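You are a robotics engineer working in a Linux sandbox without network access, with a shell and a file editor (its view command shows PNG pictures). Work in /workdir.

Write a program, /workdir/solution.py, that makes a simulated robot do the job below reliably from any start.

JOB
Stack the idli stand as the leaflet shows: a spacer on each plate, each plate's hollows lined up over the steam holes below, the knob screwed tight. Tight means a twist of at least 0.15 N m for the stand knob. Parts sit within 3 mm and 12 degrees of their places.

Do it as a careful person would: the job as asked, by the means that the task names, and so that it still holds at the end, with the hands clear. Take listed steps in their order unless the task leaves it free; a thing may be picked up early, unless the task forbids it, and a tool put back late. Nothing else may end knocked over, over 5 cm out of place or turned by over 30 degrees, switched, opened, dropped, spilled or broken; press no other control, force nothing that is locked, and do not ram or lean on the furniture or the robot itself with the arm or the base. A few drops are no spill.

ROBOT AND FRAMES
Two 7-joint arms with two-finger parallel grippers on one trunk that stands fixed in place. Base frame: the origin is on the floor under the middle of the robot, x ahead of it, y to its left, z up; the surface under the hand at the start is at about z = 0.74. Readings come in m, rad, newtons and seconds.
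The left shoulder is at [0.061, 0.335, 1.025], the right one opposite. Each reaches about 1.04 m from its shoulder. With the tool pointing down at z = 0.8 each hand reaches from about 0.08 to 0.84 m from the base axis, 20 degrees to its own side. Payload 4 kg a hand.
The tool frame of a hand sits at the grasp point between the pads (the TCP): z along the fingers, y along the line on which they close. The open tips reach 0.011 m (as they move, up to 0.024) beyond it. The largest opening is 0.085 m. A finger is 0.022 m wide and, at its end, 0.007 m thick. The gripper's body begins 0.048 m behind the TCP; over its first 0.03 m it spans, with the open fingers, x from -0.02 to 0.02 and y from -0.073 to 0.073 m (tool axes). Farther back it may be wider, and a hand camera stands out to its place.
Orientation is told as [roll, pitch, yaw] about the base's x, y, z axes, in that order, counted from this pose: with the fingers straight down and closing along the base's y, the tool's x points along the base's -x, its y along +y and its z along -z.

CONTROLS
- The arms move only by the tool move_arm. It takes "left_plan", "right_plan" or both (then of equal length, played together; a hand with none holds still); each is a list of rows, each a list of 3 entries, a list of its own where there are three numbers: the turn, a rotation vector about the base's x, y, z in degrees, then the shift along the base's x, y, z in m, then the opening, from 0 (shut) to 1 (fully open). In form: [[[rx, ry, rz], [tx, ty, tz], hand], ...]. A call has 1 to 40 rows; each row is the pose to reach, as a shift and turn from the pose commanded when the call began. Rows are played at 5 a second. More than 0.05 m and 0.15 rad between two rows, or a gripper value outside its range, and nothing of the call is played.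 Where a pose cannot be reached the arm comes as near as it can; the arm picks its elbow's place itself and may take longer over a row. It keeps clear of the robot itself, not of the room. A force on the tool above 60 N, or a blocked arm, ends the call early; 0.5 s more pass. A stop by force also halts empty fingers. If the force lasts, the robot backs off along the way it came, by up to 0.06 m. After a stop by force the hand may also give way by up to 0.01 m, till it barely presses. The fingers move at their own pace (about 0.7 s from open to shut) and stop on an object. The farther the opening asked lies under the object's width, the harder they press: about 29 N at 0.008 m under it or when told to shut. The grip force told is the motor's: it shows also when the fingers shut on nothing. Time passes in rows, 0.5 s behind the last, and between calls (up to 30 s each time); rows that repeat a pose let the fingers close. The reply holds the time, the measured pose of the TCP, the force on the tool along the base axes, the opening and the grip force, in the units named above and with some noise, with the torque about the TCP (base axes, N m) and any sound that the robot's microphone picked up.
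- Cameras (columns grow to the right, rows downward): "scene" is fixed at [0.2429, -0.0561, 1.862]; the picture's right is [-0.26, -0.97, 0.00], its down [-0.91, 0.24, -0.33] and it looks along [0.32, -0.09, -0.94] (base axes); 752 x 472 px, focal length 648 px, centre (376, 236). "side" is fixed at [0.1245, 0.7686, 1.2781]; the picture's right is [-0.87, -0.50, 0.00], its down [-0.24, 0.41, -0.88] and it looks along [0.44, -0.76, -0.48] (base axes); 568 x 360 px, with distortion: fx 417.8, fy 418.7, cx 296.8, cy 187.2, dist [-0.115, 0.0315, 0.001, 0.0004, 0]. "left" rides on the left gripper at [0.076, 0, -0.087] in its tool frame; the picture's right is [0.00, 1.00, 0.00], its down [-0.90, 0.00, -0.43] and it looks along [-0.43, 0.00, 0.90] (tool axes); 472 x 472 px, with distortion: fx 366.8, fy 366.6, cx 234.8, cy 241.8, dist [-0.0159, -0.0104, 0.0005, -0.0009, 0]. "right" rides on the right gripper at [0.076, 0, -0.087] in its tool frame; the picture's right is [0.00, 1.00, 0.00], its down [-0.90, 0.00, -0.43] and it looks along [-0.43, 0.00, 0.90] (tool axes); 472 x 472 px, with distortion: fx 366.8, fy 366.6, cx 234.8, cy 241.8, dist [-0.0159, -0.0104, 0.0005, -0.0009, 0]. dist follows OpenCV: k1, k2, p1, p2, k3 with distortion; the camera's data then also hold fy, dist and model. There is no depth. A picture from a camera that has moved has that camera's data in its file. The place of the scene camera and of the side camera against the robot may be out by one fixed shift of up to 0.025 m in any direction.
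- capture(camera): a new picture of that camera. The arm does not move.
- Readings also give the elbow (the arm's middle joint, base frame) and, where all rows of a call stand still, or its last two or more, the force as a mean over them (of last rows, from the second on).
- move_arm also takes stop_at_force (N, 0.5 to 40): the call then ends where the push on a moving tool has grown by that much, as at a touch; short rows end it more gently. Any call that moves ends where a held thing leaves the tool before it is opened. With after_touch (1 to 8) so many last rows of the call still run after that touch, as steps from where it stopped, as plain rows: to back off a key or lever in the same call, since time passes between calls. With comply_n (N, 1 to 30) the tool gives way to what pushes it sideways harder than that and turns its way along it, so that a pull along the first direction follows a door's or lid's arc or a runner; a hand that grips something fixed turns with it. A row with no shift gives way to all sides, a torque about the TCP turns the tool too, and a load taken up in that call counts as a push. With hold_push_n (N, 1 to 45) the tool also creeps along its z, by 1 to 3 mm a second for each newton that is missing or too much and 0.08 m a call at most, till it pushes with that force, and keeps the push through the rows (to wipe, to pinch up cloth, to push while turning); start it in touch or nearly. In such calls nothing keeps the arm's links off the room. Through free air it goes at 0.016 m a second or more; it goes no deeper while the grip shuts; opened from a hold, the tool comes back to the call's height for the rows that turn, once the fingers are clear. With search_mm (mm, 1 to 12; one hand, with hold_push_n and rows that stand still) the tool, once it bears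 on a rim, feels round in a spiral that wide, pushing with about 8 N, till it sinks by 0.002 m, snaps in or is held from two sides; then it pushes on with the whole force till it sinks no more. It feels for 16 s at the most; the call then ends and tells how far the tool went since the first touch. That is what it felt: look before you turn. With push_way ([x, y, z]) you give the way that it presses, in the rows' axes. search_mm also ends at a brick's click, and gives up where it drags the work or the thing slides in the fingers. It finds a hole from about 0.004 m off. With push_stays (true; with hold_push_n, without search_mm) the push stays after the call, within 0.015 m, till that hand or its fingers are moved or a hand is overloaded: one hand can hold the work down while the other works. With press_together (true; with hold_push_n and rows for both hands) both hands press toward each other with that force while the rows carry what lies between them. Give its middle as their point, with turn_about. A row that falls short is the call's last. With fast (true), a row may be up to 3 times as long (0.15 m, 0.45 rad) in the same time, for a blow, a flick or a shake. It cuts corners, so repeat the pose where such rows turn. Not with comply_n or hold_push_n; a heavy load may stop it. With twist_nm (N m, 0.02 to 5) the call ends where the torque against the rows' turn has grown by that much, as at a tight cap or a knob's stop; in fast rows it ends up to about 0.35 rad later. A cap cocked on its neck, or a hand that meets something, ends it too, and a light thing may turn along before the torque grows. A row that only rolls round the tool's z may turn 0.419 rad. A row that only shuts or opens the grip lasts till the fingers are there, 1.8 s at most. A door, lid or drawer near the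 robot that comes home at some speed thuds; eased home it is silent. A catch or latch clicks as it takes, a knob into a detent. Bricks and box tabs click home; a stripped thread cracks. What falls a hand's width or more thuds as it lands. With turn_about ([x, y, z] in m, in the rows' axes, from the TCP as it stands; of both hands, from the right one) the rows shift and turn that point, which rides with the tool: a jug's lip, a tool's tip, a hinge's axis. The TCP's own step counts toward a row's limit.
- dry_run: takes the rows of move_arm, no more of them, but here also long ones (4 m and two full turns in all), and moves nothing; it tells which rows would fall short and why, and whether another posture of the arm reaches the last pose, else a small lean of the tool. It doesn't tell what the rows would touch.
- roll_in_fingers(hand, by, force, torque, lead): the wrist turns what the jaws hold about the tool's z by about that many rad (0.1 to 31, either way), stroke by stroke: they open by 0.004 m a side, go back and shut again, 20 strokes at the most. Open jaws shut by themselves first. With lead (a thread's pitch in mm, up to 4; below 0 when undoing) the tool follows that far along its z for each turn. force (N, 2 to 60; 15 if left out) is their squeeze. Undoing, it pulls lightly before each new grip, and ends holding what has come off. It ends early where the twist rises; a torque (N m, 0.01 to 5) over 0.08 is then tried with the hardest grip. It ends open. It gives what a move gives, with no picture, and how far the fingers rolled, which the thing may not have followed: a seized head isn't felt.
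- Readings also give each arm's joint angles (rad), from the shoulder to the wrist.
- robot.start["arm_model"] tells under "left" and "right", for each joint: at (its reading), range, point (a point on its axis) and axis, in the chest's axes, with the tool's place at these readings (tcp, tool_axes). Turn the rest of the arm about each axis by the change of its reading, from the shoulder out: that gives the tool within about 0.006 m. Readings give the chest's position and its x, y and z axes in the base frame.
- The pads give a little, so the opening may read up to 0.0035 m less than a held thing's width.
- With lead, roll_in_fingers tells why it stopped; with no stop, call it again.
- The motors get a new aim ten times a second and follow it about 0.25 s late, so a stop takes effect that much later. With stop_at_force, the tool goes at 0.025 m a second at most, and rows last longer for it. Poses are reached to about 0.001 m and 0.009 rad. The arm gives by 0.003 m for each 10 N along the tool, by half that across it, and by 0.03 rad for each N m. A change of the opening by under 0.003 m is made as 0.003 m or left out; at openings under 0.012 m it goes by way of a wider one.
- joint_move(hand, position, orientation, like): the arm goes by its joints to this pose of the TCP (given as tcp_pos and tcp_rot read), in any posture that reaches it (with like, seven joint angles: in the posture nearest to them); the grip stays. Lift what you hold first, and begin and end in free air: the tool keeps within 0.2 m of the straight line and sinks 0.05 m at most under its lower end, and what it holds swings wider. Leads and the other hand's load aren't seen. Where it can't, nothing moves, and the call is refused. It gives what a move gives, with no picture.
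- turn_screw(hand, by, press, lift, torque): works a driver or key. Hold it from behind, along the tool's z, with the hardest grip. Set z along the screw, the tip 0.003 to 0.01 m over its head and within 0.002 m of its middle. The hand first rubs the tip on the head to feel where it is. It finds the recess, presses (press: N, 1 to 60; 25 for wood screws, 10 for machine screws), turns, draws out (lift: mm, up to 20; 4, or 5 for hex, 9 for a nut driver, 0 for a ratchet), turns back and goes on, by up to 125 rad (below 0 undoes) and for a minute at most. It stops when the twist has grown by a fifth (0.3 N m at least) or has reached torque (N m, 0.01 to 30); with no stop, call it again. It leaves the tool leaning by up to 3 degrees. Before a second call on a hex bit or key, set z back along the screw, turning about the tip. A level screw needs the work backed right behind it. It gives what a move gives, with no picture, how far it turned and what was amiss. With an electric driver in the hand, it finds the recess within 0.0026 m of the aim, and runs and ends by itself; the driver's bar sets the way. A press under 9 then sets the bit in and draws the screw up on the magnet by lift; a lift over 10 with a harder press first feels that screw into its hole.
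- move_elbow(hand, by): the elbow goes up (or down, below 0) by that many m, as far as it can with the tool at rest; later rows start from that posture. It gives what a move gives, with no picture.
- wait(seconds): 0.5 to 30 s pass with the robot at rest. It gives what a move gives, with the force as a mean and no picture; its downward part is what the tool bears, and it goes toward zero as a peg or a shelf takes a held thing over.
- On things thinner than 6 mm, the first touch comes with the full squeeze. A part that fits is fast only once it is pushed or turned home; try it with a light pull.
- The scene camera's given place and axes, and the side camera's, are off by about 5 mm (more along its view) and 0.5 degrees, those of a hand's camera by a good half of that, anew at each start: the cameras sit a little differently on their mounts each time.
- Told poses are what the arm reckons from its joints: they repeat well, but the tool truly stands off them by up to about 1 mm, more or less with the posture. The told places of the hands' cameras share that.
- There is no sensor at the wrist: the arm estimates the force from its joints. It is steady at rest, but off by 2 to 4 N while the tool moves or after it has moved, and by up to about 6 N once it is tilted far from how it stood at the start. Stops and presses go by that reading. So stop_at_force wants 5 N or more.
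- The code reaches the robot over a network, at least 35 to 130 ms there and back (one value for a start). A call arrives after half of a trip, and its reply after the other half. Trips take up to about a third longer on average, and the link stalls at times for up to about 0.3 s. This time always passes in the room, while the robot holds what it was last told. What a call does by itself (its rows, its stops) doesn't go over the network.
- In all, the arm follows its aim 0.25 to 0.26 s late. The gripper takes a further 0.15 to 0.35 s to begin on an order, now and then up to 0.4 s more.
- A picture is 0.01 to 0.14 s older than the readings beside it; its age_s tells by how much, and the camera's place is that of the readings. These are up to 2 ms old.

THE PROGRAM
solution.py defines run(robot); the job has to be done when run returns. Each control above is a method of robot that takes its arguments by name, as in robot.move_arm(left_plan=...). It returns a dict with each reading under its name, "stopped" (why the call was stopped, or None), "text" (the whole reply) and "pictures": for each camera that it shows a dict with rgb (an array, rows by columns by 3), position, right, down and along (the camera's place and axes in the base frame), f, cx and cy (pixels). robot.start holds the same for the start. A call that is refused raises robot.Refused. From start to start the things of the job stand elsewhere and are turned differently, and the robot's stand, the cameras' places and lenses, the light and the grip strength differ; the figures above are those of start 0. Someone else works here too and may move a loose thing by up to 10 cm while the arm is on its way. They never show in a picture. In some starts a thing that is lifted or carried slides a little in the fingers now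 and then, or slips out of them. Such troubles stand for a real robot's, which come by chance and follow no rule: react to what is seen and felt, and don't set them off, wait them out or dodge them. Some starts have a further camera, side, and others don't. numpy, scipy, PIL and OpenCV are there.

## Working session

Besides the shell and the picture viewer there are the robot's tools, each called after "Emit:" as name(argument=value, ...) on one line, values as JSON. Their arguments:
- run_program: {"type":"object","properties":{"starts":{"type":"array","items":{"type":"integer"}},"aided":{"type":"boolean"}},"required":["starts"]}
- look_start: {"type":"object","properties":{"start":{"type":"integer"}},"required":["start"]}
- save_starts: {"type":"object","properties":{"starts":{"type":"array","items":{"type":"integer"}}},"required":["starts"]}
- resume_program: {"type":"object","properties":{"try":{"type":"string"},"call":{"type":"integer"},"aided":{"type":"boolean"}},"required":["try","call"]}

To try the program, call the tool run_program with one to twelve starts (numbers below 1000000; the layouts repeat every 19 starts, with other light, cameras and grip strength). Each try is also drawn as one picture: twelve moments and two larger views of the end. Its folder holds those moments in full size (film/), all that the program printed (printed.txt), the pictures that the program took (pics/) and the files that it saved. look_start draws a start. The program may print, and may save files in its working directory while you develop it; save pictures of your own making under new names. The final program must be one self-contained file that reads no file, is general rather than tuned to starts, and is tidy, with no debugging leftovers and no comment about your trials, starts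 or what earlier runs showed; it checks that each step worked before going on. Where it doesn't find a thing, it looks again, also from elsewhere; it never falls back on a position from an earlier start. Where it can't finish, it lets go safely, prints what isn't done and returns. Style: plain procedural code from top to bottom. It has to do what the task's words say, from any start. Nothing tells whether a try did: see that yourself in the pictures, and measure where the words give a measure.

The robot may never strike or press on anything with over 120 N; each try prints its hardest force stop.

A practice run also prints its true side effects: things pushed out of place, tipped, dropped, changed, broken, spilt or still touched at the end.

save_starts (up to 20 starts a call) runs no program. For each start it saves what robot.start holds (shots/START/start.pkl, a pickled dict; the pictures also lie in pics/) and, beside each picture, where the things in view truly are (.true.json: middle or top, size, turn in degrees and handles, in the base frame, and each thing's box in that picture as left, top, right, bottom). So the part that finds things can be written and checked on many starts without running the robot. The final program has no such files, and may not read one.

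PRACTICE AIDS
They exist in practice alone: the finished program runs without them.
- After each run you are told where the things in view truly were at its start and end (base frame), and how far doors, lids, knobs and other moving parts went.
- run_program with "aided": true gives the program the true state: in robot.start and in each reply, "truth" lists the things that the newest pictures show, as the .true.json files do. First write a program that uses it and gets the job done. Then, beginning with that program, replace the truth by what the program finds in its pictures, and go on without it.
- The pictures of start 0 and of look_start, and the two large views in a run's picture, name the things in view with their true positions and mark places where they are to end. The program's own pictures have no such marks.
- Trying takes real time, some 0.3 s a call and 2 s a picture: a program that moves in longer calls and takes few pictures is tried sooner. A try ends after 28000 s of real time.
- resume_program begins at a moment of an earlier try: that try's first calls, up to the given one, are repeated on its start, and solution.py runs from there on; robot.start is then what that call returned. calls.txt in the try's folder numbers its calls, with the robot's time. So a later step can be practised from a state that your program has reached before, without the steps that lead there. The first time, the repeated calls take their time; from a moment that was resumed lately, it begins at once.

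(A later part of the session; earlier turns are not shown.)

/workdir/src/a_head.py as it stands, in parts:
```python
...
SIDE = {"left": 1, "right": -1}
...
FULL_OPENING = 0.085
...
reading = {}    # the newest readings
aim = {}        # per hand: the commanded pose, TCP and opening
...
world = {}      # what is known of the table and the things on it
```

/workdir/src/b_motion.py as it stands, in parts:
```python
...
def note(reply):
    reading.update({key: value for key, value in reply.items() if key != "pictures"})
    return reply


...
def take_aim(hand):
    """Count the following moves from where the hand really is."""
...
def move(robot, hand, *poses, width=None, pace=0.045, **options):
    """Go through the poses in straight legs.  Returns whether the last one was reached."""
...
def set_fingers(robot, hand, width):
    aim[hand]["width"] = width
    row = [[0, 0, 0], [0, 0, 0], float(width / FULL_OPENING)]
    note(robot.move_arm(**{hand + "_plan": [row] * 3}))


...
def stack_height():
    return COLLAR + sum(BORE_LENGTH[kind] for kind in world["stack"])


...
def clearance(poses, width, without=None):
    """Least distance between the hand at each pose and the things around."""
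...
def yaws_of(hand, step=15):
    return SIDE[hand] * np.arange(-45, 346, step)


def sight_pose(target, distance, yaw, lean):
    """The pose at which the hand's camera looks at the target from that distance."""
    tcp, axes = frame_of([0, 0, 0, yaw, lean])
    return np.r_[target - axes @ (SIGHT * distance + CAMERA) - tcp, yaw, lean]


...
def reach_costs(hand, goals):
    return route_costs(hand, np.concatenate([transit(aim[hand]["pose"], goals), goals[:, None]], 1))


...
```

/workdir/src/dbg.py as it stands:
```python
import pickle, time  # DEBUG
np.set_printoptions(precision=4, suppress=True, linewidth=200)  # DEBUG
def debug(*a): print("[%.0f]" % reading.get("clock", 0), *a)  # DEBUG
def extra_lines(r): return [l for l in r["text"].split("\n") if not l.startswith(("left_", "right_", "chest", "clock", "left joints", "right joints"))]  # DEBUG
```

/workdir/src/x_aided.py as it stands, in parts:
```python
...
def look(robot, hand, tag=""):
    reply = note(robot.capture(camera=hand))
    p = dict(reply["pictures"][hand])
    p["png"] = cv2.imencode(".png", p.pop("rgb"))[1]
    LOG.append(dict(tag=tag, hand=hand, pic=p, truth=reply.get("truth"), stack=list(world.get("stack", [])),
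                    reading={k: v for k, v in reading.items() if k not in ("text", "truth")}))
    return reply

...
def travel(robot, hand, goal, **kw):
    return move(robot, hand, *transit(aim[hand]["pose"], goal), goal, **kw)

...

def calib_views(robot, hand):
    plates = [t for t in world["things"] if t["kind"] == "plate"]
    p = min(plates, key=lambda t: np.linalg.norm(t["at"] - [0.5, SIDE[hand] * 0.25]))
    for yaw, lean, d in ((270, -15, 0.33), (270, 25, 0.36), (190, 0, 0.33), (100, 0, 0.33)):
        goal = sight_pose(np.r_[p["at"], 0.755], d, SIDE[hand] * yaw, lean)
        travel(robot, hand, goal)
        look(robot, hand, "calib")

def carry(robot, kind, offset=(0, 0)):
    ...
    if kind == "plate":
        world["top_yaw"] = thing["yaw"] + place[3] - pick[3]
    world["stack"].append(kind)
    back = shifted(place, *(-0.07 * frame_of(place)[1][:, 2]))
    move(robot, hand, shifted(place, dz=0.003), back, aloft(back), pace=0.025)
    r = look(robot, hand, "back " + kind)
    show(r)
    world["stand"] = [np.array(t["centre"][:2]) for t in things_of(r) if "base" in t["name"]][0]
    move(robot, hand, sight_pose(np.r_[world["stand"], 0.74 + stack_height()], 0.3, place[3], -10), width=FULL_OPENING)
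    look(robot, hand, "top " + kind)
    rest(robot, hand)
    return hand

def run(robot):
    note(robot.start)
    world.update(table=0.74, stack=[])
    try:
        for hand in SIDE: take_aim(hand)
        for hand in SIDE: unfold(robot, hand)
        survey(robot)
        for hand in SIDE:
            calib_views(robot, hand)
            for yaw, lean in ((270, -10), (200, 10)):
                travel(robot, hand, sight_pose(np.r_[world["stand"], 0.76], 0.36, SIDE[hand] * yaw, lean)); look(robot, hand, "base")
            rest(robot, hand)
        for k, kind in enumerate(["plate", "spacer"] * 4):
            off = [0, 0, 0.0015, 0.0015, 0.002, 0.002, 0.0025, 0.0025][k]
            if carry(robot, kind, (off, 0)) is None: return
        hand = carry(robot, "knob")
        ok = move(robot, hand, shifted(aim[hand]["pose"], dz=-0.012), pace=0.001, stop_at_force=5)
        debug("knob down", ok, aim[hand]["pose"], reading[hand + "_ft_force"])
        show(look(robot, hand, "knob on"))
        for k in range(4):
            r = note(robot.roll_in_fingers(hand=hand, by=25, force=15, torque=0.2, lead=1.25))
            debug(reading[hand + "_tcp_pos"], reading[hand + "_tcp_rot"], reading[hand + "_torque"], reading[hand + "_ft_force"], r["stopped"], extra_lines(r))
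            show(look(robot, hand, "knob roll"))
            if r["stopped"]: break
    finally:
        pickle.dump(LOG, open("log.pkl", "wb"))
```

Emit:
run_program(starts=[4], aided=true)

```text
start 4: the program ran to its end; ended at 108 s after 50 calls; force stops 0; side effects: none; picture: runs/006_start4/film.png
truly, at the start (base frame, m): idli stand base middle [0.552, -0.046, 0.824], turned 86.0 degrees; idli plate middle [0.617, 0.165, 0.754], turned 102.0 degrees; plate spacer middle [0.46, 0.13, 0.748], turned -90.0 degrees; idli plate middle [0.625, -0.262, 0.754], turned 87.0 degrees; plate spacer middle [0.418, -0.03, 0.748], turned 102.0 degrees; idli plate middle [0.447, 0.305, 0.754], turned 123.0 degrees; plate spacer middle [0.391, 0.145, 0.748], turned 88.0 degrees; idli plate middle [0.434, -0.386, 0.754], turned 96.0 degrees; plate spacer middle [0.452, -0.193, 0.748], turned -115.0 degrees; stand knob middle [0.464, 0.083, 0.755], turned -42.0 degrees; idli stand leaflet middle [0.864, -0.016, 0.873], turned -86.0 degrees
truly, at the end (base frame, m): idli stand base middle [0.552, -0.046, 0.824], turned 86.0 degrees; idli plate middle [0.617, 0.165, 0.754], turned 102.0 degrees; plate spacer middle [0.46, 0.13, 0.748], turned -90.0 degrees; idli plate middle [0.625, -0.262, 0.754], turned 87.0 degrees; plate spacer middle [0.418, -0.03, 0.748], turned 102.0 degrees; idli plate middle [0.447, 0.305, 0.754], turned 123.0 degrees; plate spacer middle [0.391, 0.145, 0.748], turned 88.0 degrees; idli plate middle [0.434, -0.386, 0.754], turned 96.0 degrees; plate spacer middle [0.452, -0.193, 0.748], turned -115.0 degrees; stand knob middle [0.464, 0.083, 0.755], turned -42.0 degrees; idli stand leaflet middle [0.864, -0.016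, 0.873], turned -86.0 degrees
[14] left [0.152, 0.211, 0.297, 1.442, -0.061, 1.501, -1.426] [  0.4597   0.36     1.08   269.931   -0.    ] []
[28] right [0.091, 0.209, 0.215, 1.44, -0.04, 1.499, -1.449] [   0.4601   -0.3598    1.0798 -269.9314   -0.1719] []
[47] {'table': 0.74, 'stack': [], 'things': [{'kind': 'plate', 'at': array([0.617, 0.165]), 'yaw': 102.0}, {'kind': 'spacer', 'at': array([0.46, 0.13]), 'yaw': -90.0}, {'kind': 'plate', 'at': array([ 0.625, -0.262]), 'yaw': 87.0}, {'kind': 'spacer', 'at': array([ 0.418, -0.03 ]), 'yaw': 102.0}, {'kind': 'plate', 'at': array([0.447, 0.305]), 'yaw': 123.0}, {'kind': 'spacer', 'at': array([0.391, 0.145]), 'yaw': 88.0}, {'kind': 'plate', 'at': array([ 0.434, -0.386]), 'yaw': 96.0}, {'kind': 'spacer', 'at': array([ 0.452, -0.193]), 'yaw': -115.0}, {'kind': 'knob', 'at': array([0.464, 0.083]), 'yaw': -42.0}], 'stand': array([ 0.552, -0.046]), 'leaflet': np.float64(0.735), 'ends': (-0.62, 0.66)}
[74] move fell short left [  0.665  -0.005   0.957 200.     10.   ] [-0.023  -0.0005  0.0049] ['left hand out of reach, approached as far as the arm can: row 13 (row 13: joint 4 at its end (1 is at the shoulder); short by 0.006 m and 0.07 rad)']
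[77] move fell short left [  0.688   0.245   0.978 245.     36.   ] [-0.0246 -0.1214 -0.0069] ['left hand out of reach, approached as far as the arm can: row 8 (row 8: joint 4, 6 at its end (1 is at the shoulder); short by 0.01 m and 0.035 rad)']
[108] move fell short right [   0.688   -0.337    0.978 -245.      36.   ] [-0.0285  0.2498 -0.0225] ['right hand out of reach, approached as far as the arm can: row 3 (row 3: joint 4, 6 at its end (1 is at the shoulder); short by 0.008 m and 0.035 rad)']
[108] plan plate inf None
```

```bash
cd /workdir && cat > lg.py <<'E'
import pickle,cv2,numpy as np,sys,glob
def load(run):
    L=pickle.load(open(glob.glob(f'runs/{int(run):03d}_*')[0]+'/log.pkl','rb'))
    for e in L: e['pic']['rgb']=cv2.imdecode(e['pic']['png'],1)
    return L
def sheet(ims,out,cols=4,scale=1.0):
    ims=[cv2.resize(i,None,fx=scale,fy=scale,interpolation=cv2.INTER_AREA if scale<1 else cv2.INTER_CUBIC) for i in ims]
    while len(ims)%cols: ims.append(np.zeros_like(ims[0]))
    cv2.imwrite(out,np.vstack([np.hstack(ims[i:i+cols]) for i in range(0,len(ims),cols)]))
if __name__=='__main__':
    L=load(sys.argv[1]); pats=sys.argv[2].split(','); ims=[]
    for k,e in enumerate(L):
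        if any((p==str(k)) if p.isdigit() else (p in e['tag']) for p in pats):
            im=e['pic']['rgb'][:,:,::-1].copy(); cv2.putText(im,f"{k} {e['hand'][0]} {e['tag']}",(4,465),0,0.7,(0,255,255),2); ims.append(im)
    sheet(ims,'v/m.png',int(sys.argv[3]) if len(sys.argv)>3 else 4,float(sys.argv[4]) if len(sys.argv)>4 else 0.75)
E
python lg.py 6 survey 4 0.8
```

```text
(no output)
```

View /workdir/v/m.png

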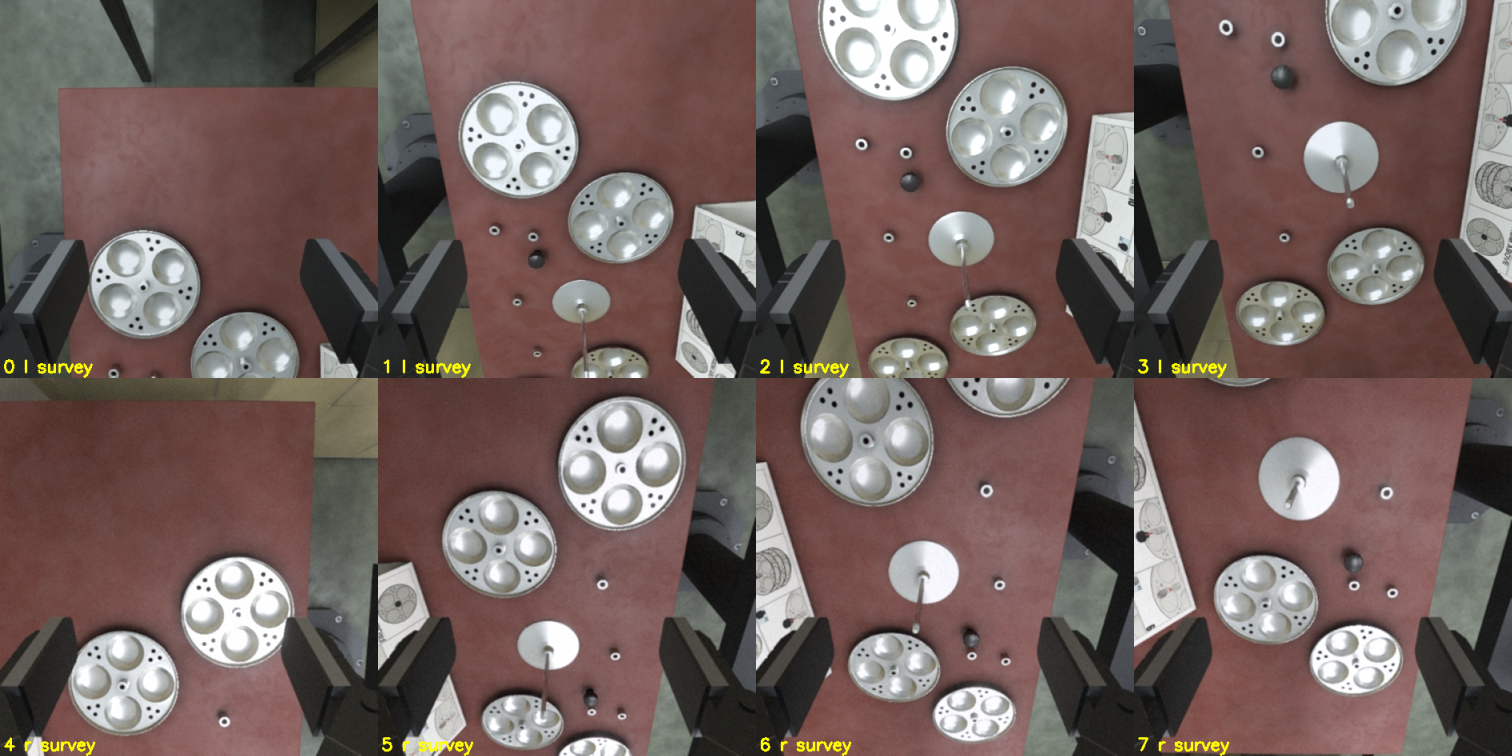

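```bash
cd /workdir && python - <<'E'
s=open('src/x_aided.py').read()
s=s.replace('''def calib_views(robot, hand):''','''def view(robot, hand, target, distance, leans, avoid=None):
    poses = np.array([sight_pose(target, distance, yaw, lean) for yaw in yaws_of(hand) for lean in leans])
    poses = poses[clearance(poses, FULL_OPENING) > 0.02]
    costs = reach_costs(hand, poses)
    if avoid is not None:
        costs += 2 * np.cos(np.radians(poses[:, 3] - avoid)).clip(-0.2, 1)
    debug("view", hand, poses[costs.argmin()], costs.min())
    return np.isfinite(costs.min()) and travel(robot, hand, poses[costs.argmin()], width=FULL_OPENING)

def calib_views(robot, hand):''')
s=s.replace('''    for yaw, lean, d in ((270, -15, 0.33), (270, 25, 0.36), (190, 0, 0.33), (100, 0, 0.33)):
        goal = sight_pose(np.r_[p["at"], 0.755], d, SIDE[hand] * yaw, lean)
        travel(robot, hand, goal)
        look(robot, hand, "calib")
''','''    for leans, d, turn in (((-15,), 0.33, 0), ((25, 15), 0.25, 0), ((0, -15), 0.3, 1), ((25, 15, 0), 0.25, 0)):
        view(robot, hand, np.r_[p["at"], 0.755], d, leans, aim[hand]["pose"][3] if turn else None)
        look(robot, hand, "calib")
''')
s=s.replace('''            for yaw, lean in ((270, -10), (200, 10)):
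                travel(robot, hand, sight_pose(np.r_[world["stand"], 0.76], 0.36, SIDE[hand] * yaw, lean)); look(robot, hand, "base")
''','''            for turn in (0, 1):
                view(robot, hand, np.r_[world["stand"], 0.76], 0.34, (-10, 0, 10), aim[hand]["pose"][3] if turn else None); look(robot, hand, "base")
''')
s=s.replace('''    move(robot, hand, sight_pose(np.r_[world["stand"], 0.74 + stack_height()], 0.3, place[3], -10), width=FULL_OPENING)
''','''    view(robot, hand, np.r_[world["stand"], 0.74 + stack_height()], 0.3, (-10, 0, 10))
''')
open('src/x_aided.py','w').write(s)
E
cat src/a_head.py src/dbg.py src/b_motion.py src/x_aided.py > solution.py; python -c "import solution"
```

```text
(no output)
```

Emit:
run_program(starts=[4], aided=true)

```text
start 4: the program ran to its end; ended at 676 s after 238 calls; force stops 0; side effects: none; picture: runs/007_start4/film.png
truly, at the start (base frame, m): idli stand base middle [0.552, -0.046, 0.824], turned 86.0 degrees; idli plate middle [0.617, 0.165, 0.754], turned 102.0 degrees; plate spacer middle [0.46, 0.13, 0.748], turned -90.0 degrees; idli plate middle [0.625, -0.262, 0.754], turned 87.0 degrees; plate spacer middle [0.418, -0.03, 0.748], turned 102.0 degrees; idli plate middle [0.447, 0.305, 0.754], turned 123.0 degrees; plate spacer middle [0.391, 0.145, 0.748], turned 88.0 degrees; idli plate middle [0.434, -0.386, 0.754], turned 96.0 degrees; plate spacer middle [0.452, -0.193, 0.748], turned -115.0 degrees; stand knob middle [0.464, 0.083, 0.755], turned -42.0 degrees; idli stand leaflet middle [0.864, -0.016, 0.873], turned -86.0 degrees
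truly, at the end (base frame, m): idli stand base middle [0.554, -0.046, 0.824], turned -154.0 degrees; idli plate middle [0.554, -0.045, 0.77], turned -139.0 degrees; plate spacer middle [0.554, -0.046, 0.856], turned 51.0 degrees; idli plate middle [0.554, -0.045, 0.802], turned 176.0 degrees; plate spacer middle [0.554, -0.046, 0.824], turned -112.0 degrees; idli plate middle [0.554, -0.045, 0.866], turned -93.0 degrees; plate spacer middle [0.554, -0.045, 0.888], turned -130.0 degrees; idli plate middle [0.554, -0.046, 0.834], turned -139.0 degrees; plate spacer middle [0.554, -0.046, 0.792], turned 4.0 degrees; stand knob middle [0.554, -0.046, 0.911], turned 36.0 degrees; idli stand leaflet middle [0.864, -0.016, 0.873], turned -86.0 degrees
 0.896]
[477]       plate [0.552, -0.046, 0.834] 102.0 0 [0.82, 0.848]
[477]       spacer [0.551, -0.046, 0.792] -116.0 0 [0.784, 0.8]
[477]       knob [0.552, -0.046, 0.915] 8.0 0 [0.9, 0.931]
[539] [0.553, -0.0466, 0.9313] [-0.003, 0.002, -0.529] [-0.12, 0.1, 0.07] [-0.3, 0.5, 0.1] None ['fingers rolled: 12.392', 'strokes: 5']
[539]       base [0.554, -0.046, 0.824] 83.0 0 [0.74, 0.908]
[539]       plate [0.554, -0.046, 0.77] 99.0 0 [0.756, 0.784]
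[539]       spacer [0.554, -0.046, 0.856] -72.0 0 [0.848, 0.864]
[539]       plate [0.555, -0.046, 0.802] 54.0 0 [0.788, 0.816]
[539]       spacer [0.554, -0.046, 0.824] 126.0 0 [0.816, 0.832]
[539]       plate [0.554, -0.046, 0.866] 145.0 0 [0.852, 0.88]
[539]       spacer [0.554, -0.046, 0.888] 108.0 0 [0.88, 0.896]
[539]       plate [0.554, -0.046, 0.834] 99.0 0 [0.82, 0.848]
[539]       spacer [0.554, -0.045, 0.792] -119.0 0 [0.784, 0.8]
[539]       knob [0.554, -0.046, 0.913] 18.0 0 [0.897, 0.928]
[598] [0.5534, -0.045, 0.9309] [0.002, 0.0, -0.543] [-0.19, -0.12, 0.02] [-0.5, 1.6, -0.4] None ['fingers rolled: 9.425', 'strokes: 6']
[598]       base [0.554, -0.045, 0.824] -42.0 0 [0.74, 0.908]
[598]       plate [0.554, -0.045, 0.77] -26.0 0 [0.756, 0.784]
[598]       spacer [0.554, -0.045, 0.856] 163.0 0 [0.848, 0.864]
[598]       plate [0.554, -0.046, 0.802] -71.0 0 [0.788, 0.816]
[598]       spacer [0.554, -0.045, 0.824] 1.0 0 [0.816, 0.832]
[598]       plate [0.554, -0.045, 0.866] 20.0 0 [0.852, 0.88]
[598]       spacer [0.554, -0.045, 0.888] -17.0 0 [0.88, 0.896]
[598]       plate [0.554, -0.045, 0.834] -26.0 0 [0.82, 0.848]
[598]       spacer [0.554, -0.045, 0.792] 117.0 0 [0.784, 0.8]
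[598]       knob [0.554, -0.045, 0.911] 158.0 0 [0.896, 0.927]
[676] [0.5537, -0.0448, 0.9322] [-0.001, 0.003, 1.403] [0.05, -0.02, 0.0] [0.3, 0.6, 0.8] None ['fingers rolled: 7.47', 'strokes: 8']
[676]       base [0.554, -0.046, 0.824] -154.0 0 [0.74, 0.908]
[676]       plate [0.554, -0.045, 0.77] -139.0 0 [0.756, 0.784]
[676]       spacer [0.554, -0.046, 0.856] 51.0 0 [0.848, 0.864]
[676]       plate [0.554, -0.045, 0.802] 176.0 0 [0.788, 0.816]
[676]       spacer [0.554, -0.046, 0.824] -112.0 0 [0.816, 0.832]
[676]       plate [0.554, -0.045, 0.866] -93.0 0 [0.852, 0.88]
[676]       spacer [0.554, -0.045, 0.888] -130.0 0 [0.88, 0.896]
[676]       plate [0.554, -0.046, 0.834] -139.0 0 [0.82, 0.848]
[676]       spacer [0.554, -0.046, 0.792] 4.0 0 [0.784, 0.8]
[676]       knob [0.554, -0.046, 0.911] 36.0 0 [0.896, 0.927]
```

```bash
cd /workdir && grep -v '^\[[0-9]*\]       ' runs/007_start4/printed.txt | cut -c1-260 | sed -n 4,200p; grep knob runs/007_start4/printed.txt | grep '       '
```

```text
[47] view left [  0.4509   0.3118   0.9512 240.     -15.    ] 0.058065287995290635
[50] view left [  0.4295   0.3702   0.8562 285.      15.    ] 0.0793427626073339
[55] view left [  0.5      0.305    0.9154 180.       0.    ] -0.28484821639503094
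[61] view left [  0.4785   0.305    0.8703 180.       0.    ] 0.026384013729713805
[64] view left [  0.5781  -0.061    0.9649 150.     -10.    ] 0.08807321846921927
[68] view left [ 0.5024 -0.0956  0.9565 45.      0.    ] -0.31576569984194536
[83] view right [   0.6289   -0.2688    0.9512 -240.      -15.    ] 0.04704538756674476
[87] view right [   0.625    -0.3295    0.8562 -270.       15.    ] 0.06109627329575745
[91] view right [   0.6762   -0.2483    0.9154 -165.        0.    ] -0.28764222815872037
[98] view right [   0.6554   -0.2538    0.8703 -165.        0.    ] 0.028371867203204573
[101] view right [   0.5733   -0.0247    0.9649 -135.      -10.    ] 0.050235545735151835
[105] view right [   0.5871   -0.1068    0.9565 -240.        0.    ] -0.31769301364785724
[115] plan plate 0.79 ('left', array([  0.617,   0.165,   0.757, 255.   ,  37.   ]), array([  0.552,  -0.046,   0.773, 255.   ,  37.   ]))
[124] gripped 0.0175 37.8 [-2.9, 2.3, -1.9]
[132] threaded (0, 0) True [ 0.     0.    -0.014  0.     0.   ] [-1.2, 2.3, -2.2]
[140] move fell short left [  0.552  -0.046   0.767 255.     37.   ] [-0.0001 -0.0002  0.0061] ["stopped in row 9 (left hand): the force on the tool changed by as much as was asked; the commanded pose now lies on the row's line, as far along as the tool got"]
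[140] seat False [-0.0001 -0.0002  0.0001  0.0456 -0.1015] [-1.5, 2.0, -2.2]
[145] view left [  0.574    0.0361   0.9319 255.      10.    ] 0.045368517188542005
[153] plan spacer 0.74 ('right', array([   0.452,   -0.193,    0.743, -240.   ,   37.   ]), array([   0.552,   -0.046,    0.787, -240.   ,   37.   ]))
[163] gripped 0.018 37.6 [0.7, 3.3, 2.4]
[171] threaded (0, 0) True [ 0.     0.    -0.014  0.     0.   ] [0.9, 1.5, 2.1]
[179] move fell short right [   0.552   -0.046    0.781 -240.      37.   ] [-0.0005 -0.0001  0.0059] ["stopped in row 8 (right hand): the force on the tool changed by as much as was asked; the commanded pose now lies on the row's line, as far along as the tool
[179] seat False [-0.0005 -0.     -0.0001 -0.1945  0.0704] [-0.3, 3.1, 2.7]
[184] view right [   0.6121   -0.1061    0.9479 -225.       10.    ] 0.032053937275758775
[191] plan plate 0.79 ('right', array([   0.625,   -0.262,    0.757, -255.   ,   25.   ]), array([   0.552,   -0.046,    0.805, -285.   ,   25.   ]))
[201] gripped 0.018 37.6 [0.9, 1.7, 2.6]
[209] threaded (0.0015, 0) True [ 0.     0.    -0.014  0.     0.   ] [0.1, -0.5, -0.1]
[216] move fell short right [   0.554   -0.046    0.799 -285.      25.   ] [-0.0001  0.0002  0.0061] ["stopped in row 8 (right hand): the force on the tool changed by as much as was asked; the commanded pose now lies on the row's line, as far along as the tool
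[216] seat False [-0.0001  0.0003  0.0001 -0.0484  0.0956] [-0.2, 0.5, 1.2]
[220] view right [   0.531    -0.1281    0.9639 -285.       10.    ] 0.030447639685335873
[228] plan spacer 0.76 ('right', array([  0.418,  -0.03 ,   0.743, -45.   ,  25.   ]), array([  0.553,  -0.046,   0.819, -45.   ,  25.   ]))
[245] gripped 0.0173 37.8 [2.2, -0.1, 1.0]
[252] move fell short right [  0.554  -0.046   0.902 -45.     25.   ] [-0.0009  0.0004  0.0073] ["stopped in row 9 (right hand): the force on the tool changed by as much as was asked; the commanded pose now lies on the row's line, as far along as the tool got"
[252] threaded (0.0015, 0) False [-0.0009  0.0004 -0.0067  0.0228 -0.019 ] [-2.0, 2.3, 0.3]
[258] view right [  0.4794  -0.0035   0.9799 -30.      10.    ] 0.14983725629171094
[271] plan plate 1.07 ('right', array([   0.434,   -0.386,    0.757, -240.   ,   25.   ]), array([   0.553,   -0.046,    0.837, -234.   ,   25.   ]))
[282] gripped 0.018 37.3 [0.0, 0.6, 1.8]
[290] move fell short right [   0.555   -0.046    0.904 -234.      25.   ] [-0.0004  0.      0.008 ] ["stopped in row 9 (right hand): the force on the tool changed by as much as was asked; the commanded pose now lies on the row's line, as far along as the tool
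[290] threaded (0.002, 0) False [-0.0004 -0.0001 -0.006  -0.0823 -0.1908] [0.2, 1.7, 0.9]
[294] view right [   0.5955   -0.1196    0.9959 -240.       10.    ] 0.02000410552205903
[301] plan spacer 0.62 ('left', array([  0.46 ,   0.13 ,   0.743, 255.   ,   0.   ]), array([  0.553,  -0.046,   0.851, 255.   ,   0.   ]))
[311] gripped 0.018 37.9 [-1.0, 0.1, -0.2]
[318] move fell short left [  0.555  -0.046   0.902 255.      0.   ] [0.0004 0.0002 0.0094] ["stopped in row 7 (left hand): the force on the tool changed by as much as was asked; the commanded pose now lies on the row's line, as far along as the tool got"]
[318] threaded (0.002, 0) False [ 0.0004  0.0002 -0.0046  0.2064 -0.1146] [-1.7, 0.2, 1.5]
[323] view left [  0.553    0.007    1.0244 270.       0.    ] 0.018262968508600454
[330] plan plate 1.07 ('left', array([  0.447,   0.305,   0.757, 225.   ,  15.   ]), array([  0.553,  -0.046,   0.869, 249.   ,  15.   ]))
[340] gripped 0.0175 38.3 [-0.7, 0.8, 0.2]
[348] move fell short left [  0.556  -0.046   0.904 249.     15.   ] [ 0.0002 -0.0002  0.009 ] ["stopped in row 8 (left hand): the force on the tool changed by as much as was asked; the commanded pose now lies on the row's line, as far along as the tool got"]
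[348] threaded (0.0025, 0) False [ 0.0002 -0.0002 -0.005  -0.0372  0.0116] [-0.4, 1.3, -0.2]
[352] view left [  0.574    0.0361   1.0279 255.      10.    ] 0.01922927547359573
[359] plan spacer 0.8 ('right', array([   0.391,    0.145,    0.743, -270.   ,    0.   ]), array([   0.552,   -0.046,    0.883, -270.   ,    0.   ]))
[371] gripped 0.0173 38.1 [1.0, 3.5, 0.5]
[379] move fell short right [   0.554   -0.046    0.902 -270.       0.   ] [-0.0008 -0.0002  0.0074] ["stopped in row 8 (right hand): the force on the tool changed by as much as was asked; the commanded pose now lies on the row's line, as far along as the tool
[379] threaded (0.0025, 0) False [-0.0008 -0.0002 -0.0066  0.0117 -0.1719] [-0.6, 1.1, 0.6]
[383] view right [   0.552    -0.099     1.0564 -270.        0.    ] 0.02099881780487225
[391] plan knob 0.72 ('left', array([  0.464,   0.083,   0.749, 270.   ,   0.   ]), array([  0.552,  -0.046,   0.905, 270.   ,   0.   ]))
[402] gripped 0.0315 36.6 [-0.9, 0.7, 0.9]
[410] move fell short left [  0.552  -0.046   0.91  270.      0.   ] [-0.0001  0.0002  0.0021] ["stopped in row 13 (left hand): the force on the tool changed by as much as was asked; the commanded pose now lies on the row's line, as far along as the tool got"]
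[410] knob down False [  0.5519  -0.0458   0.9121 270.1029  -0.1146] [-0.8, 0.5, -0.5]
[477] [0.5518, -0.0466, 0.9325] [0.007, 0.004, -0.702] [-0.21, -0.21, -0.1] [-0.7, 2.0, 0.5] None ['fingers rolled: 17.977', 'strokes: 6']
[539] [0.553, -0.0466, 0.9313] [-0.003, 0.002, -0.529] [-0.12, 0.1, 0.07] [-0.3, 0.5, 0.1] None ['fingers rolled: 12.392', 'strokes: 5']
[598] [0.5534, -0.045, 0.9309] [0.002, 0.0, -0.543] [-0.19, -0.12, 0.02] [-0.5, 1.6, -0.4] None ['fingers rolled: 9.425', 'strokes: 6']
[676] [0.5537, -0.0448, 0.9322] [-0.001, 0.003, 1.403] [0.05, -0.02, 0.0] [0.3, 0.6, 0.8] None ['fingers rolled: 7.47', 'strokes: 8']
[406]       knob [0.552, -0.046, 0.929] -41.0 0 [0.913, 0.944]
[410]       knob [0.552, -0.046, 0.919] -41.0 0 [0.903, 0.934]
[477]       knob [0.552, -0.046, 0.915] 8.0 0 [0.9, 0.931]
[539]       knob [0.554, -0.046, 0.913] 18.0 0 [0.897, 0.928]
[598]       knob [0.554, -0.045, 0.911] 158.0 0 [0.896, 0.927]
[676]       knob [0.554, -0.046, 0.911] 36.0 0 [0.896, 0.927]
```

View /workdir/runs/007_start4/film.png

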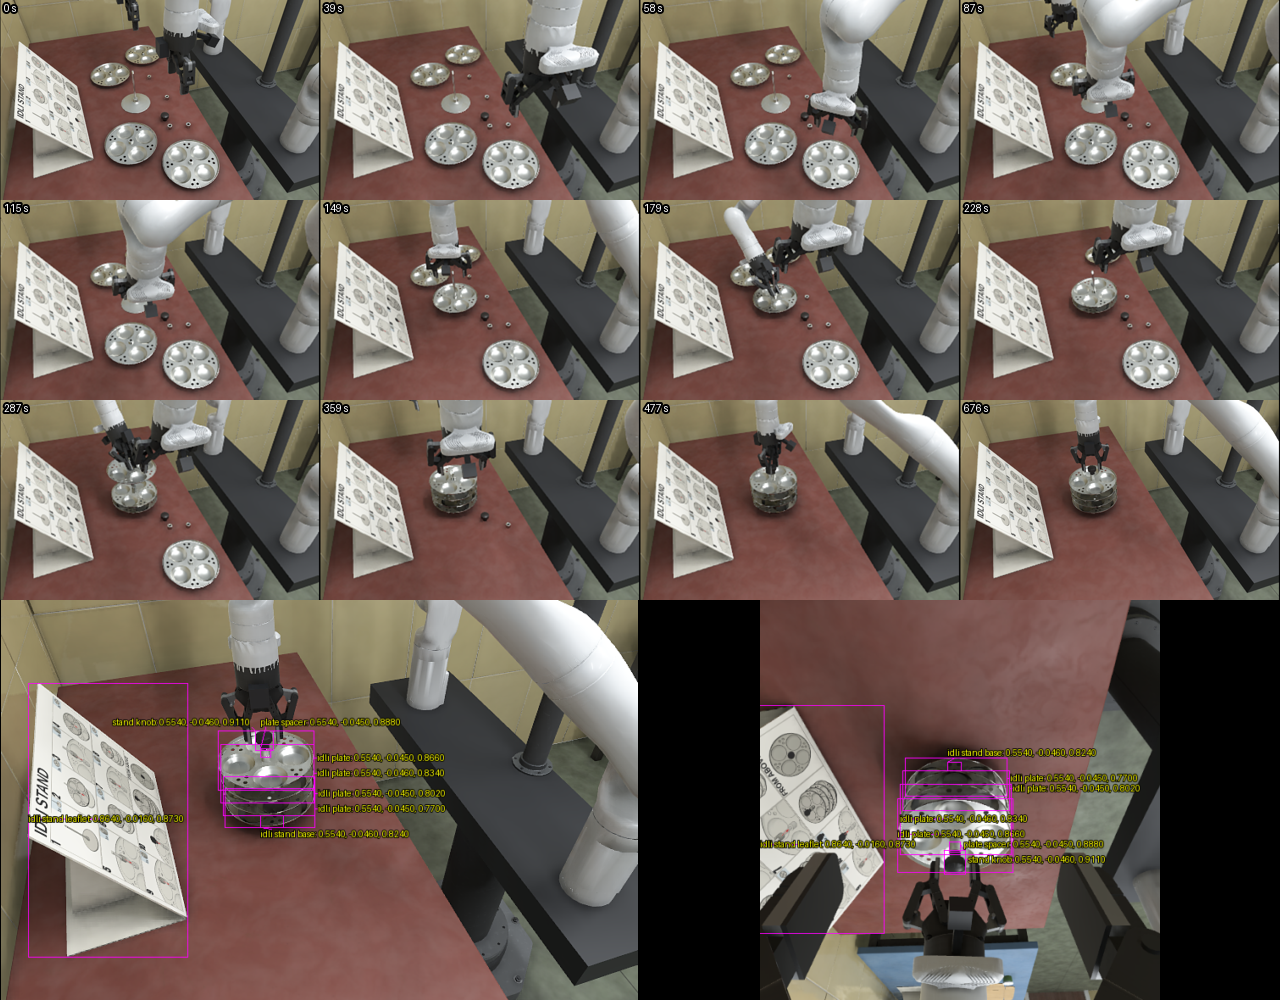

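```bash
cd /workdir && tail -12 runs/007_start4/calls.txt; python - <<'E'
from lg import *
L=load(7); t=L[-1]['truth']; print([x for x in (t['things'] if isinstance(t,dict) else t) if 'knob' in x['name'] or 'base' in x['name']]); print(L[-1]['reading'].keys())
E
cat > src/x_knob.py <<'E'
def state(robot, hand, tag):
    r = note(robot.capture(camera="side" if "side" in robot.start.get("pictures", {}) else "scene"))
    T = r["truth"]; T = T["things"] if isinstance(T, dict) else T
    k = [t for t in T if "knob" in t["name"]]; b = [t for t in T if "base" in t["name"]]
    pl = sorted([t for t in T if t["name"] == "idli plate"], key=lambda t: t["centre"][2])
    debug(tag, "knob", k and (k[0]["centre"], k[0]["yaw"]), "base", b and (b[0]["centre"][:2], b[0]["yaw"]), "rel", k and b and (k[0]["yaw"] - b[0]["yaw"]) % 360, [p["yaw"] for p in pl])

def roll(robot, hand, deg, width, step=22, **kw):
    n = int(np.ceil(abs(deg) / step))
    plan = [[[0, 0, deg * k / n], [0, 0, 0], width / 0.085] for k in list(range(1, n + 1)) + [n]]
    y0 = reading[hand + "_joint angles"][6]
    r = note(robot.move_arm(**{hand + "_plan": plan}, **kw))
    debug("roll", deg, kw, "went", round(np.degrees(reading[hand + "_joint angles"][6] - y0)), reading[hand + "_tcp_pos"], reading[hand + "_ft_force"], reading[hand + "_torque"], reading[hand + "_width"], extra_lines(r))
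    return r

def run(robot):
    note(robot.start); hand = "left"
    take_aim(hand)
    state(robot, hand, "start")
    for k in range(14):
        y0 = reading[hand + "_joint angles"][6]
        r = roll(robot, hand, -180, 0.02, hold_push_n=8, twist_nm=0.25)
        went = np.degrees(reading[hand + "_joint angles"][6] - y0)
        note(robot.wait(seconds=1)); debug("   wait", reading[hand + "_ft_force"], reading[hand + "_torque"])
        state(robot, hand, "stroke %d" % k)
        if r["stopped"]: break
        set_fingers(robot, hand, 0.044)
        roll(robot, hand, 180, 0.044)
        set_fingers(robot, hand, 0.02)
    for push, tw in ((20, 0.25), (20, 0.25), (30, 0.4)):
        set_fingers(robot, hand, 0.044)
        note(robot.wait(seconds=1)); debug("   open", reading[hand + "_ft_force"], reading[hand + "_torque"])
        state(robot, hand, "opened")
        set_fingers(robot, hand, 0.02)
        note(robot.move_arm(left_plan=[[[0, 0, 0], [0, 0, 0], 0.02 / 0.085]] * 6, hold_push_n=push)); debug("   push", reading[hand + "_ft_force"], reading[hand + "_torque"])
        r = roll(robot, hand, -40, 0.02, step=2, hold_push_n=push, twist_nm=tw)
        note(robot.wait(seconds=1)); debug("   wait", reading[hand + "_ft_force"], reading[hand + "_torque"])
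        state(robot, hand, "tight")
E
cat src/a_head.py src/dbg.py src/b_motion.py src/x_knob.py > solution.py
```

```text
227 406.4 s capture
228 406.5 s capture
229 409.6 s move_arm
230 409.6 s capture
231 476.9 s roll_in_fingers
232 477.0 s capture
233 538.6 s roll_in_fingers
234 538.6 s capture
235 598.3 s roll_in_fingers
236 598.3 s capture
237 676.2 s roll_in_fingers
238 676.3 s capture
[{'name': 'idli stand base', 'centre': [0.554, -0.046, 0.824], 'size': [0.124, 0.124, 0.168], 'yaw': -154.0, 'tilt': 0, 'foot_top_z': [0.74, 0.908]}, {'name': 'stand knob', 'centre': [0.554, -0.046, 0.911], 'size': [0.032, 0.032, 0.031], 'yaw': 36.0, 'tilt': 0, 'foot_top_z': [0.896, 0.927]}]
dict_keys(['stopped', 'clock', 'left_tcp_pos', 'left_tcp_rot', 'left_ft_force', 'left_torque', 'left_width', 'left_grip_force', 'left_joint angles', 'left_elbow', 'right_tcp_pos', 'right_tcp_rot', 'right_ft_force', 'right_torque', 'right_width', 'right_grip_force', 'right_joint angles', 'right_elbow', 'chest position', 'chest axes', 'arm_model', "left joints allow a turn about the tool's z of", "right joints allow a turn about the tool's z of", 'taken', 'left_mean force', 'right_mean force', 'stopped in row 9 (left hand)', 'stopped in row 8 (right hand)', 'stopped in row 9 (right hand)', 'stopped in row 7 (left hand)', 'stopped in row 8 (left hand)', 'stopped in row 13 (left hand)', 'fingers rolled', 'strokes'])
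```

Emit:
resume_program(try="007_start4", call=230, aided=true)

```text
start 4: the program ran to its end; ended at 456 s after 28 calls; force stops 0; side effects: idli knob is still touched; picture: runs/008_start4/film.png
truly, at the start (base frame, m): idli stand base middle [0.552, -0.046, 0.824], turned 86.0 degrees; idli plate middle [0.617, 0.165, 0.754], turned 102.0 degrees; plate spacer middle [0.46, 0.13, 0.748], turned -90.0 degrees; idli plate middle [0.625, -0.262, 0.754], turned 87.0 degrees; plate spacer middle [0.418, -0.03, 0.748], turned 102.0 degrees; idli plate middle [0.447, 0.305, 0.754], turned 123.0 degrees; plate spacer middle [0.391, 0.145, 0.748], turned 88.0 degrees; idli plate middle [0.434, -0.386, 0.754], turned 96.0 degrees; plate spacer middle [0.452, -0.193, 0.748], turned -115.0 degrees; stand knob middle [0.464, 0.083, 0.755], turned -42.0 degrees; idli stand leaflet middle [0.864, -0.016, 0.873], turned -86.0 degrees
truly, at the end (base frame, m): idli stand base middle [0.555, -0.048, 0.824], turned 86.0 degrees; idli plate middle [0.555, -0.048, 0.77], turned 102.0 degrees; plate spacer middle [0.555, -0.048, 0.856], turned -68.0 degrees; idli plate middle [0.555, -0.048, 0.802], turned 57.0 degrees; plate spacer middle [0.554, -0.048, 0.824], turned 129.0 degrees; idli plate middle [0.555, -0.048, 0.866], turned 148.0 degrees; plate spacer middle [0.555, -0.048, 0.888], turned 112.0 degrees; idli plate middle [0.555, -0.048, 0.834], turned 102.0 degrees; plate spacer middle [0.554, -0.047, 0.792], turned -115.0 degrees; stand knob middle [0.555, -0.048, 0.918], turned 150.0 degrees; idli stand leaflet middle [0.864, -0.016, 0.873], turned -86.0 degrees
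[410] start knob ([0.552, -0.046, 0.919], -41.0) base ([0.552, -0.046], 86.0) rel 233.0 [102.0, 57.0, 102.0, 148.0]
[412] roll -180 {'hold_push_n': 8, 'twist_nm': 0.25} went 45 [0.5521, -0.0458, 0.9354] [-0.8, 0.6, -0.4] [-0.17, -0.18, 0.17] 0.0315 ['stopped in row 3 (left hand): the torque grew by the amount asked; the commanded pose is now the measured one']
[414]    wait [-1.2, 0.8, -0.3] [-0.14, -0.15, 0.17]
[414] stroke 0 knob ([0.552, -0.046, 0.919], -90.0) base ([0.552, -0.046], 86.0) rel 184.0 [102.0, 57.0, 102.0, 148.0]
[417]    open [-1.2, 0.8, -0.4] [-0.16, -0.16, 0.2]
[417] opened knob ([0.552, -0.046, 0.919], -90.0) base ([0.552, -0.046], 86.0) rel 184.0 [102.0, 57.0, 102.0, 148.0]
[420]    push [-5.3, 4.1, 19.9] [0.11, 0.12, 0.18]
[425] roll -40 {'hold_push_n': 20, 'twist_nm': 0.25} went 36 [0.5526, -0.0463, 0.9353] [-4.1, 4.2, 20.2] [0.05, -0.16, 0.08] 0.0315 []
[427]    wait [-4.0, 4.2, 20.1] [0.04, -0.18, 0.06]
[427] tight knob ([0.553, -0.047, 0.918], -130.0) base ([0.553, -0.047], 86.0) rel 144.0 [102.0, 57.0, 102.0, 148.0]
[430]    open [-0.4, 0.8, 0.1] [-0.12, -0.24, 0.03]
[430] opened knob ([0.553, -0.046, 0.918], -130.0) base ([0.553, -0.046], 86.0) rel 144.0 [102.0, 57.0, 102.0, 148.0]
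[434]    push [-4.4, 4.3, 20.8] [0.08, -0.06, 0.0]
[440] roll -40 {'hold_push_n': 20, 'twist_nm': 0.25} went 36 [0.5533, -0.0469, 0.9352] [-4.9, 5.4, 20.7] [-0.2, 0.18, 0.01] 0.0315 []
[441]    wait [-4.6, 5.3, 20.6] [-0.23, 0.19, 0.01]
[441] tight knob ([0.554, -0.047, 0.918], -170.0) base ([0.554, -0.047], 86.0) rel 104.0 [102.0, 57.0, 102.0, 148.0]
[445]    open [-0.6, 0.6, 0.5] [-0.1, 0.08, 0.03]
[445] opened knob ([0.554, -0.047, 0.918], -170.0) base ([0.554, -0.047], 86.0) rel 104.0 [102.0, 57.0, 102.0, 148.0]
[449]    push [-5.8, 5.6, 30.2] [0.05, 0.3, 0.0]
[454] roll -40 {'hold_push_n': 30, 'twist_nm': 0.4} went 37 [0.5546, -0.0486, 0.9347] [-7.0, 5.2, 30.3] [-0.07, -0.13, -0.06] 0.0315 []
[456]    wait [-6.6, 4.9, 30.2] [-0.05, -0.13, -0.06]
[456] tight knob ([0.555, -0.048, 0.918], 150.0) base ([0.555, -0.048], 86.0) rel 64.0 [102.0, 57.0, 102.0, 148.0]
```

```bash
cd /workdir && python - <<'E'
s=open('src/x_knob.py').read()
s=s[:s.index('def run(')]+'''def run(robot):
    note(robot.start); hand = "left"
    take_aim(hand)
    state(robot, hand, "start")
    def back(deg):
        set_fingers(robot, hand, 0.044)
        roll(robot, hand, deg, 0.044)
        set_fingers(robot, hand, 0.02)
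    for k in range(11):
        r = roll(robot, hand, -180, 0.02, hold_push_n=6)
        state(robot, hand, "stroke %d" % k)
        back(180)
    for j in range(3):
      note(robot.move_arm(left_plan=[[[0, 0, 0], [0, 0, 0], 0.02 / 0.085]] * 6, hold_push_n=30)); debug("   push", reading[hand + "_ft_force"], reading[hand + "_torque"])
      for k in range(8):
        r = roll(robot, hand, -15, 0.02, step=3, hold_push_n=30)
        state(robot, hand, "tight")
      back(120)
      state(robot, hand, "regrip")
'''
open('src/x_knob.py','w').write(s)
E
cat src/a_head.py src/dbg.py src/b_motion.py src/x_knob.py > solution.py
```

```text
(no output)
```

Emit:
resume_program(try="007_start4", call=230, aided=true)

```text
start 4: the program ran to its end; ended at 627 s after 119 calls; force stops 0; side effects: idli plate2 is still touched; idli knob is still touched; picture: runs/009_start4/film.png
truly, at the start (base frame, m): idli stand base middle [0.552, -0.046, 0.824], turned 86.0 degrees; idli plate middle [0.617, 0.165, 0.754], turned 102.0 degrees; plate spacer middle [0.46, 0.13, 0.748], turned -90.0 degrees; idli plate middle [0.625, -0.262, 0.754], turned 87.0 degrees; plate spacer middle [0.418, -0.03, 0.748], turned 102.0 degrees; idli plate middle [0.447, 0.305, 0.754], turned 123.0 degrees; plate spacer middle [0.391, 0.145, 0.748], turned 88.0 degrees; idli plate middle [0.434, -0.386, 0.754], turned 96.0 degrees; plate spacer middle [0.452, -0.193, 0.748], turned -115.0 degrees; stand knob middle [0.464, 0.083, 0.755], turned -42.0 degrees; idli stand leaflet middle [0.864, -0.016, 0.873], turned -86.0 degrees
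truly, at the end (base frame, m): idli stand base middle [0.554, -0.048, 0.824], turned 85.0 degrees; idli plate middle [0.554, -0.048, 0.77], turned 100.0 degrees; idli plate middle [0.554, -0.048, 0.802], turned 55.0 degrees; idli plate middle [0.554, -0.048, 0.865], turned -59.0 degrees; plate spacer middle [0.554, -0.048, 0.887], turned 87.0 degrees; idli plate middle [0.554, -0.047, 0.834], turned 99.0 degrees; stand knob middle [0.554, -0.048, 0.911], turned 152.0 degrees; idli stand leaflet middle [0.864, -0.016, 0.873], turned -86.0 degrees
] [-2.6, 1.6, 29.7] [-0.56, 0.07, 0.23] 0.0293 []
[594] tight knob ([0.554, -0.047, 0.911], -100.0) base ([0.554, -0.047], 86.0) rel 174.0 [101.0, 56.0, 101.0, -56.0]
[600] roll 120 {} went -111 [0.5535, -0.0466, 0.8829] [-2.4, 3.9, 23.3] [-0.23, -0.09, 0.12] 0.0493 []
[602] regrip knob ([0.554, -0.047, 0.911], -100.0) base ([0.554, -0.047], 86.0) rel 174.0 [102.0, 56.0, 102.0, -55.0]
[604]    push [-3.7, 2.1, 29.8] [0.1, 0.14, 0.11]
[606] roll -15 {'hold_push_n': 30} went 13 [0.5541, -0.0465, 0.8888] [-3.5, 4.1, 29.5] [-0.06, 0.27, 0.54] 0.0305 []
[606] tight knob ([0.554, -0.047, 0.911], -112.0) base ([0.554, -0.047], 86.0) rel 162.0 [101.0, 56.0, 101.0, -56.0]
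[608] roll -15 {'hold_push_n': 30} went 14 [0.5548, -0.0467, 0.889] [-2.6, 2.2, 30.1] [-0.02, 0.26, 0.41] 0.0305 []
[608] tight knob ([0.554, -0.047, 0.911], -126.0) base ([0.554, -0.047], 86.0) rel 148.0 [101.0, 56.0, 101.0, -56.0]
[610] roll -15 {'hold_push_n': 30} went 14 [0.5553, -0.0467, 0.8889] [-2.1, 1.8, 30.3] [0.11, 0.46, 0.53] 0.03 []
[610] tight knob ([0.554, -0.048, 0.911], -140.0) base ([0.554, -0.048], 85.0) rel 135.0 [101.0, 56.0, 101.0, -57.0]
[611] roll -15 {'hold_push_n': 30} went 14 [0.5555, -0.047, 0.8888] [-0.8, 1.0, 30.7] [-0.05, 0.34, 0.35] 0.03 []
[611] tight knob ([0.554, -0.048, 0.911], -155.0) base ([0.554, -0.048], 85.0) rel 120.0 [101.0, 55.0, 100.0, -57.0]
[613] roll -15 {'hold_push_n': 30} went 14 [0.5558, -0.0475, 0.8887] [0.7, 1.1, 29.7] [-0.07, 0.67, 0.47] 0.03 []
[613] tight knob ([0.554, -0.048, 0.911], -169.0) base ([0.554, -0.048], 85.0) rel 106.0 [101.0, 55.0, 100.0, -58.0]
[615] roll -15 {'hold_push_n': 30} went 14 [0.5559, -0.0479, 0.8886] [-3.0, 0.7, 28.6] [0.02, -0.08, 0.73] 0.03 []
[615] tight knob ([0.554, -0.048, 0.911], 177.0) base ([0.554, -0.048], 85.0) rel 92.0 [101.0, 55.0, 100.0, -58.0]
[617] roll -15 {'hold_push_n': 30} went 14 [0.556, -0.0484, 0.8886] [0.2, 2.4, 30.6] [-0.11, 0.2, 0.57] 0.0305 []
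[617] tight knob ([0.554, -0.048, 0.911], 164.0) base ([0.554, -0.048], 85.0) rel 79.0 [100.0, 55.0, 99.0, -59.0]
[619] roll -15 {'hold_push_n': 30} went 13 [0.556, -0.0487, 0.889] [-0.7, -0.2, 29.9] [-0.17, 0.11, 0.51] 0.03 []
[619] tight knob ([0.554, -0.047, 0.911], 151.0) base ([0.554, -0.048], 84.0) rel 67.0 [100.0, 54.0, 99.0, -59.0]
[624] roll 120 {} went -109 [0.5541, -0.0465, 0.8823] [-3.0, 3.8, 22.1] [-0.14, 0.06, -0.01] 0.05 []
[627] regrip knob ([0.554, -0.048, 0.911], 152.0) base ([0.554, -0.048], 85.0) rel 67.0 [100.0, 55.0, 99.0, -59.0]
```

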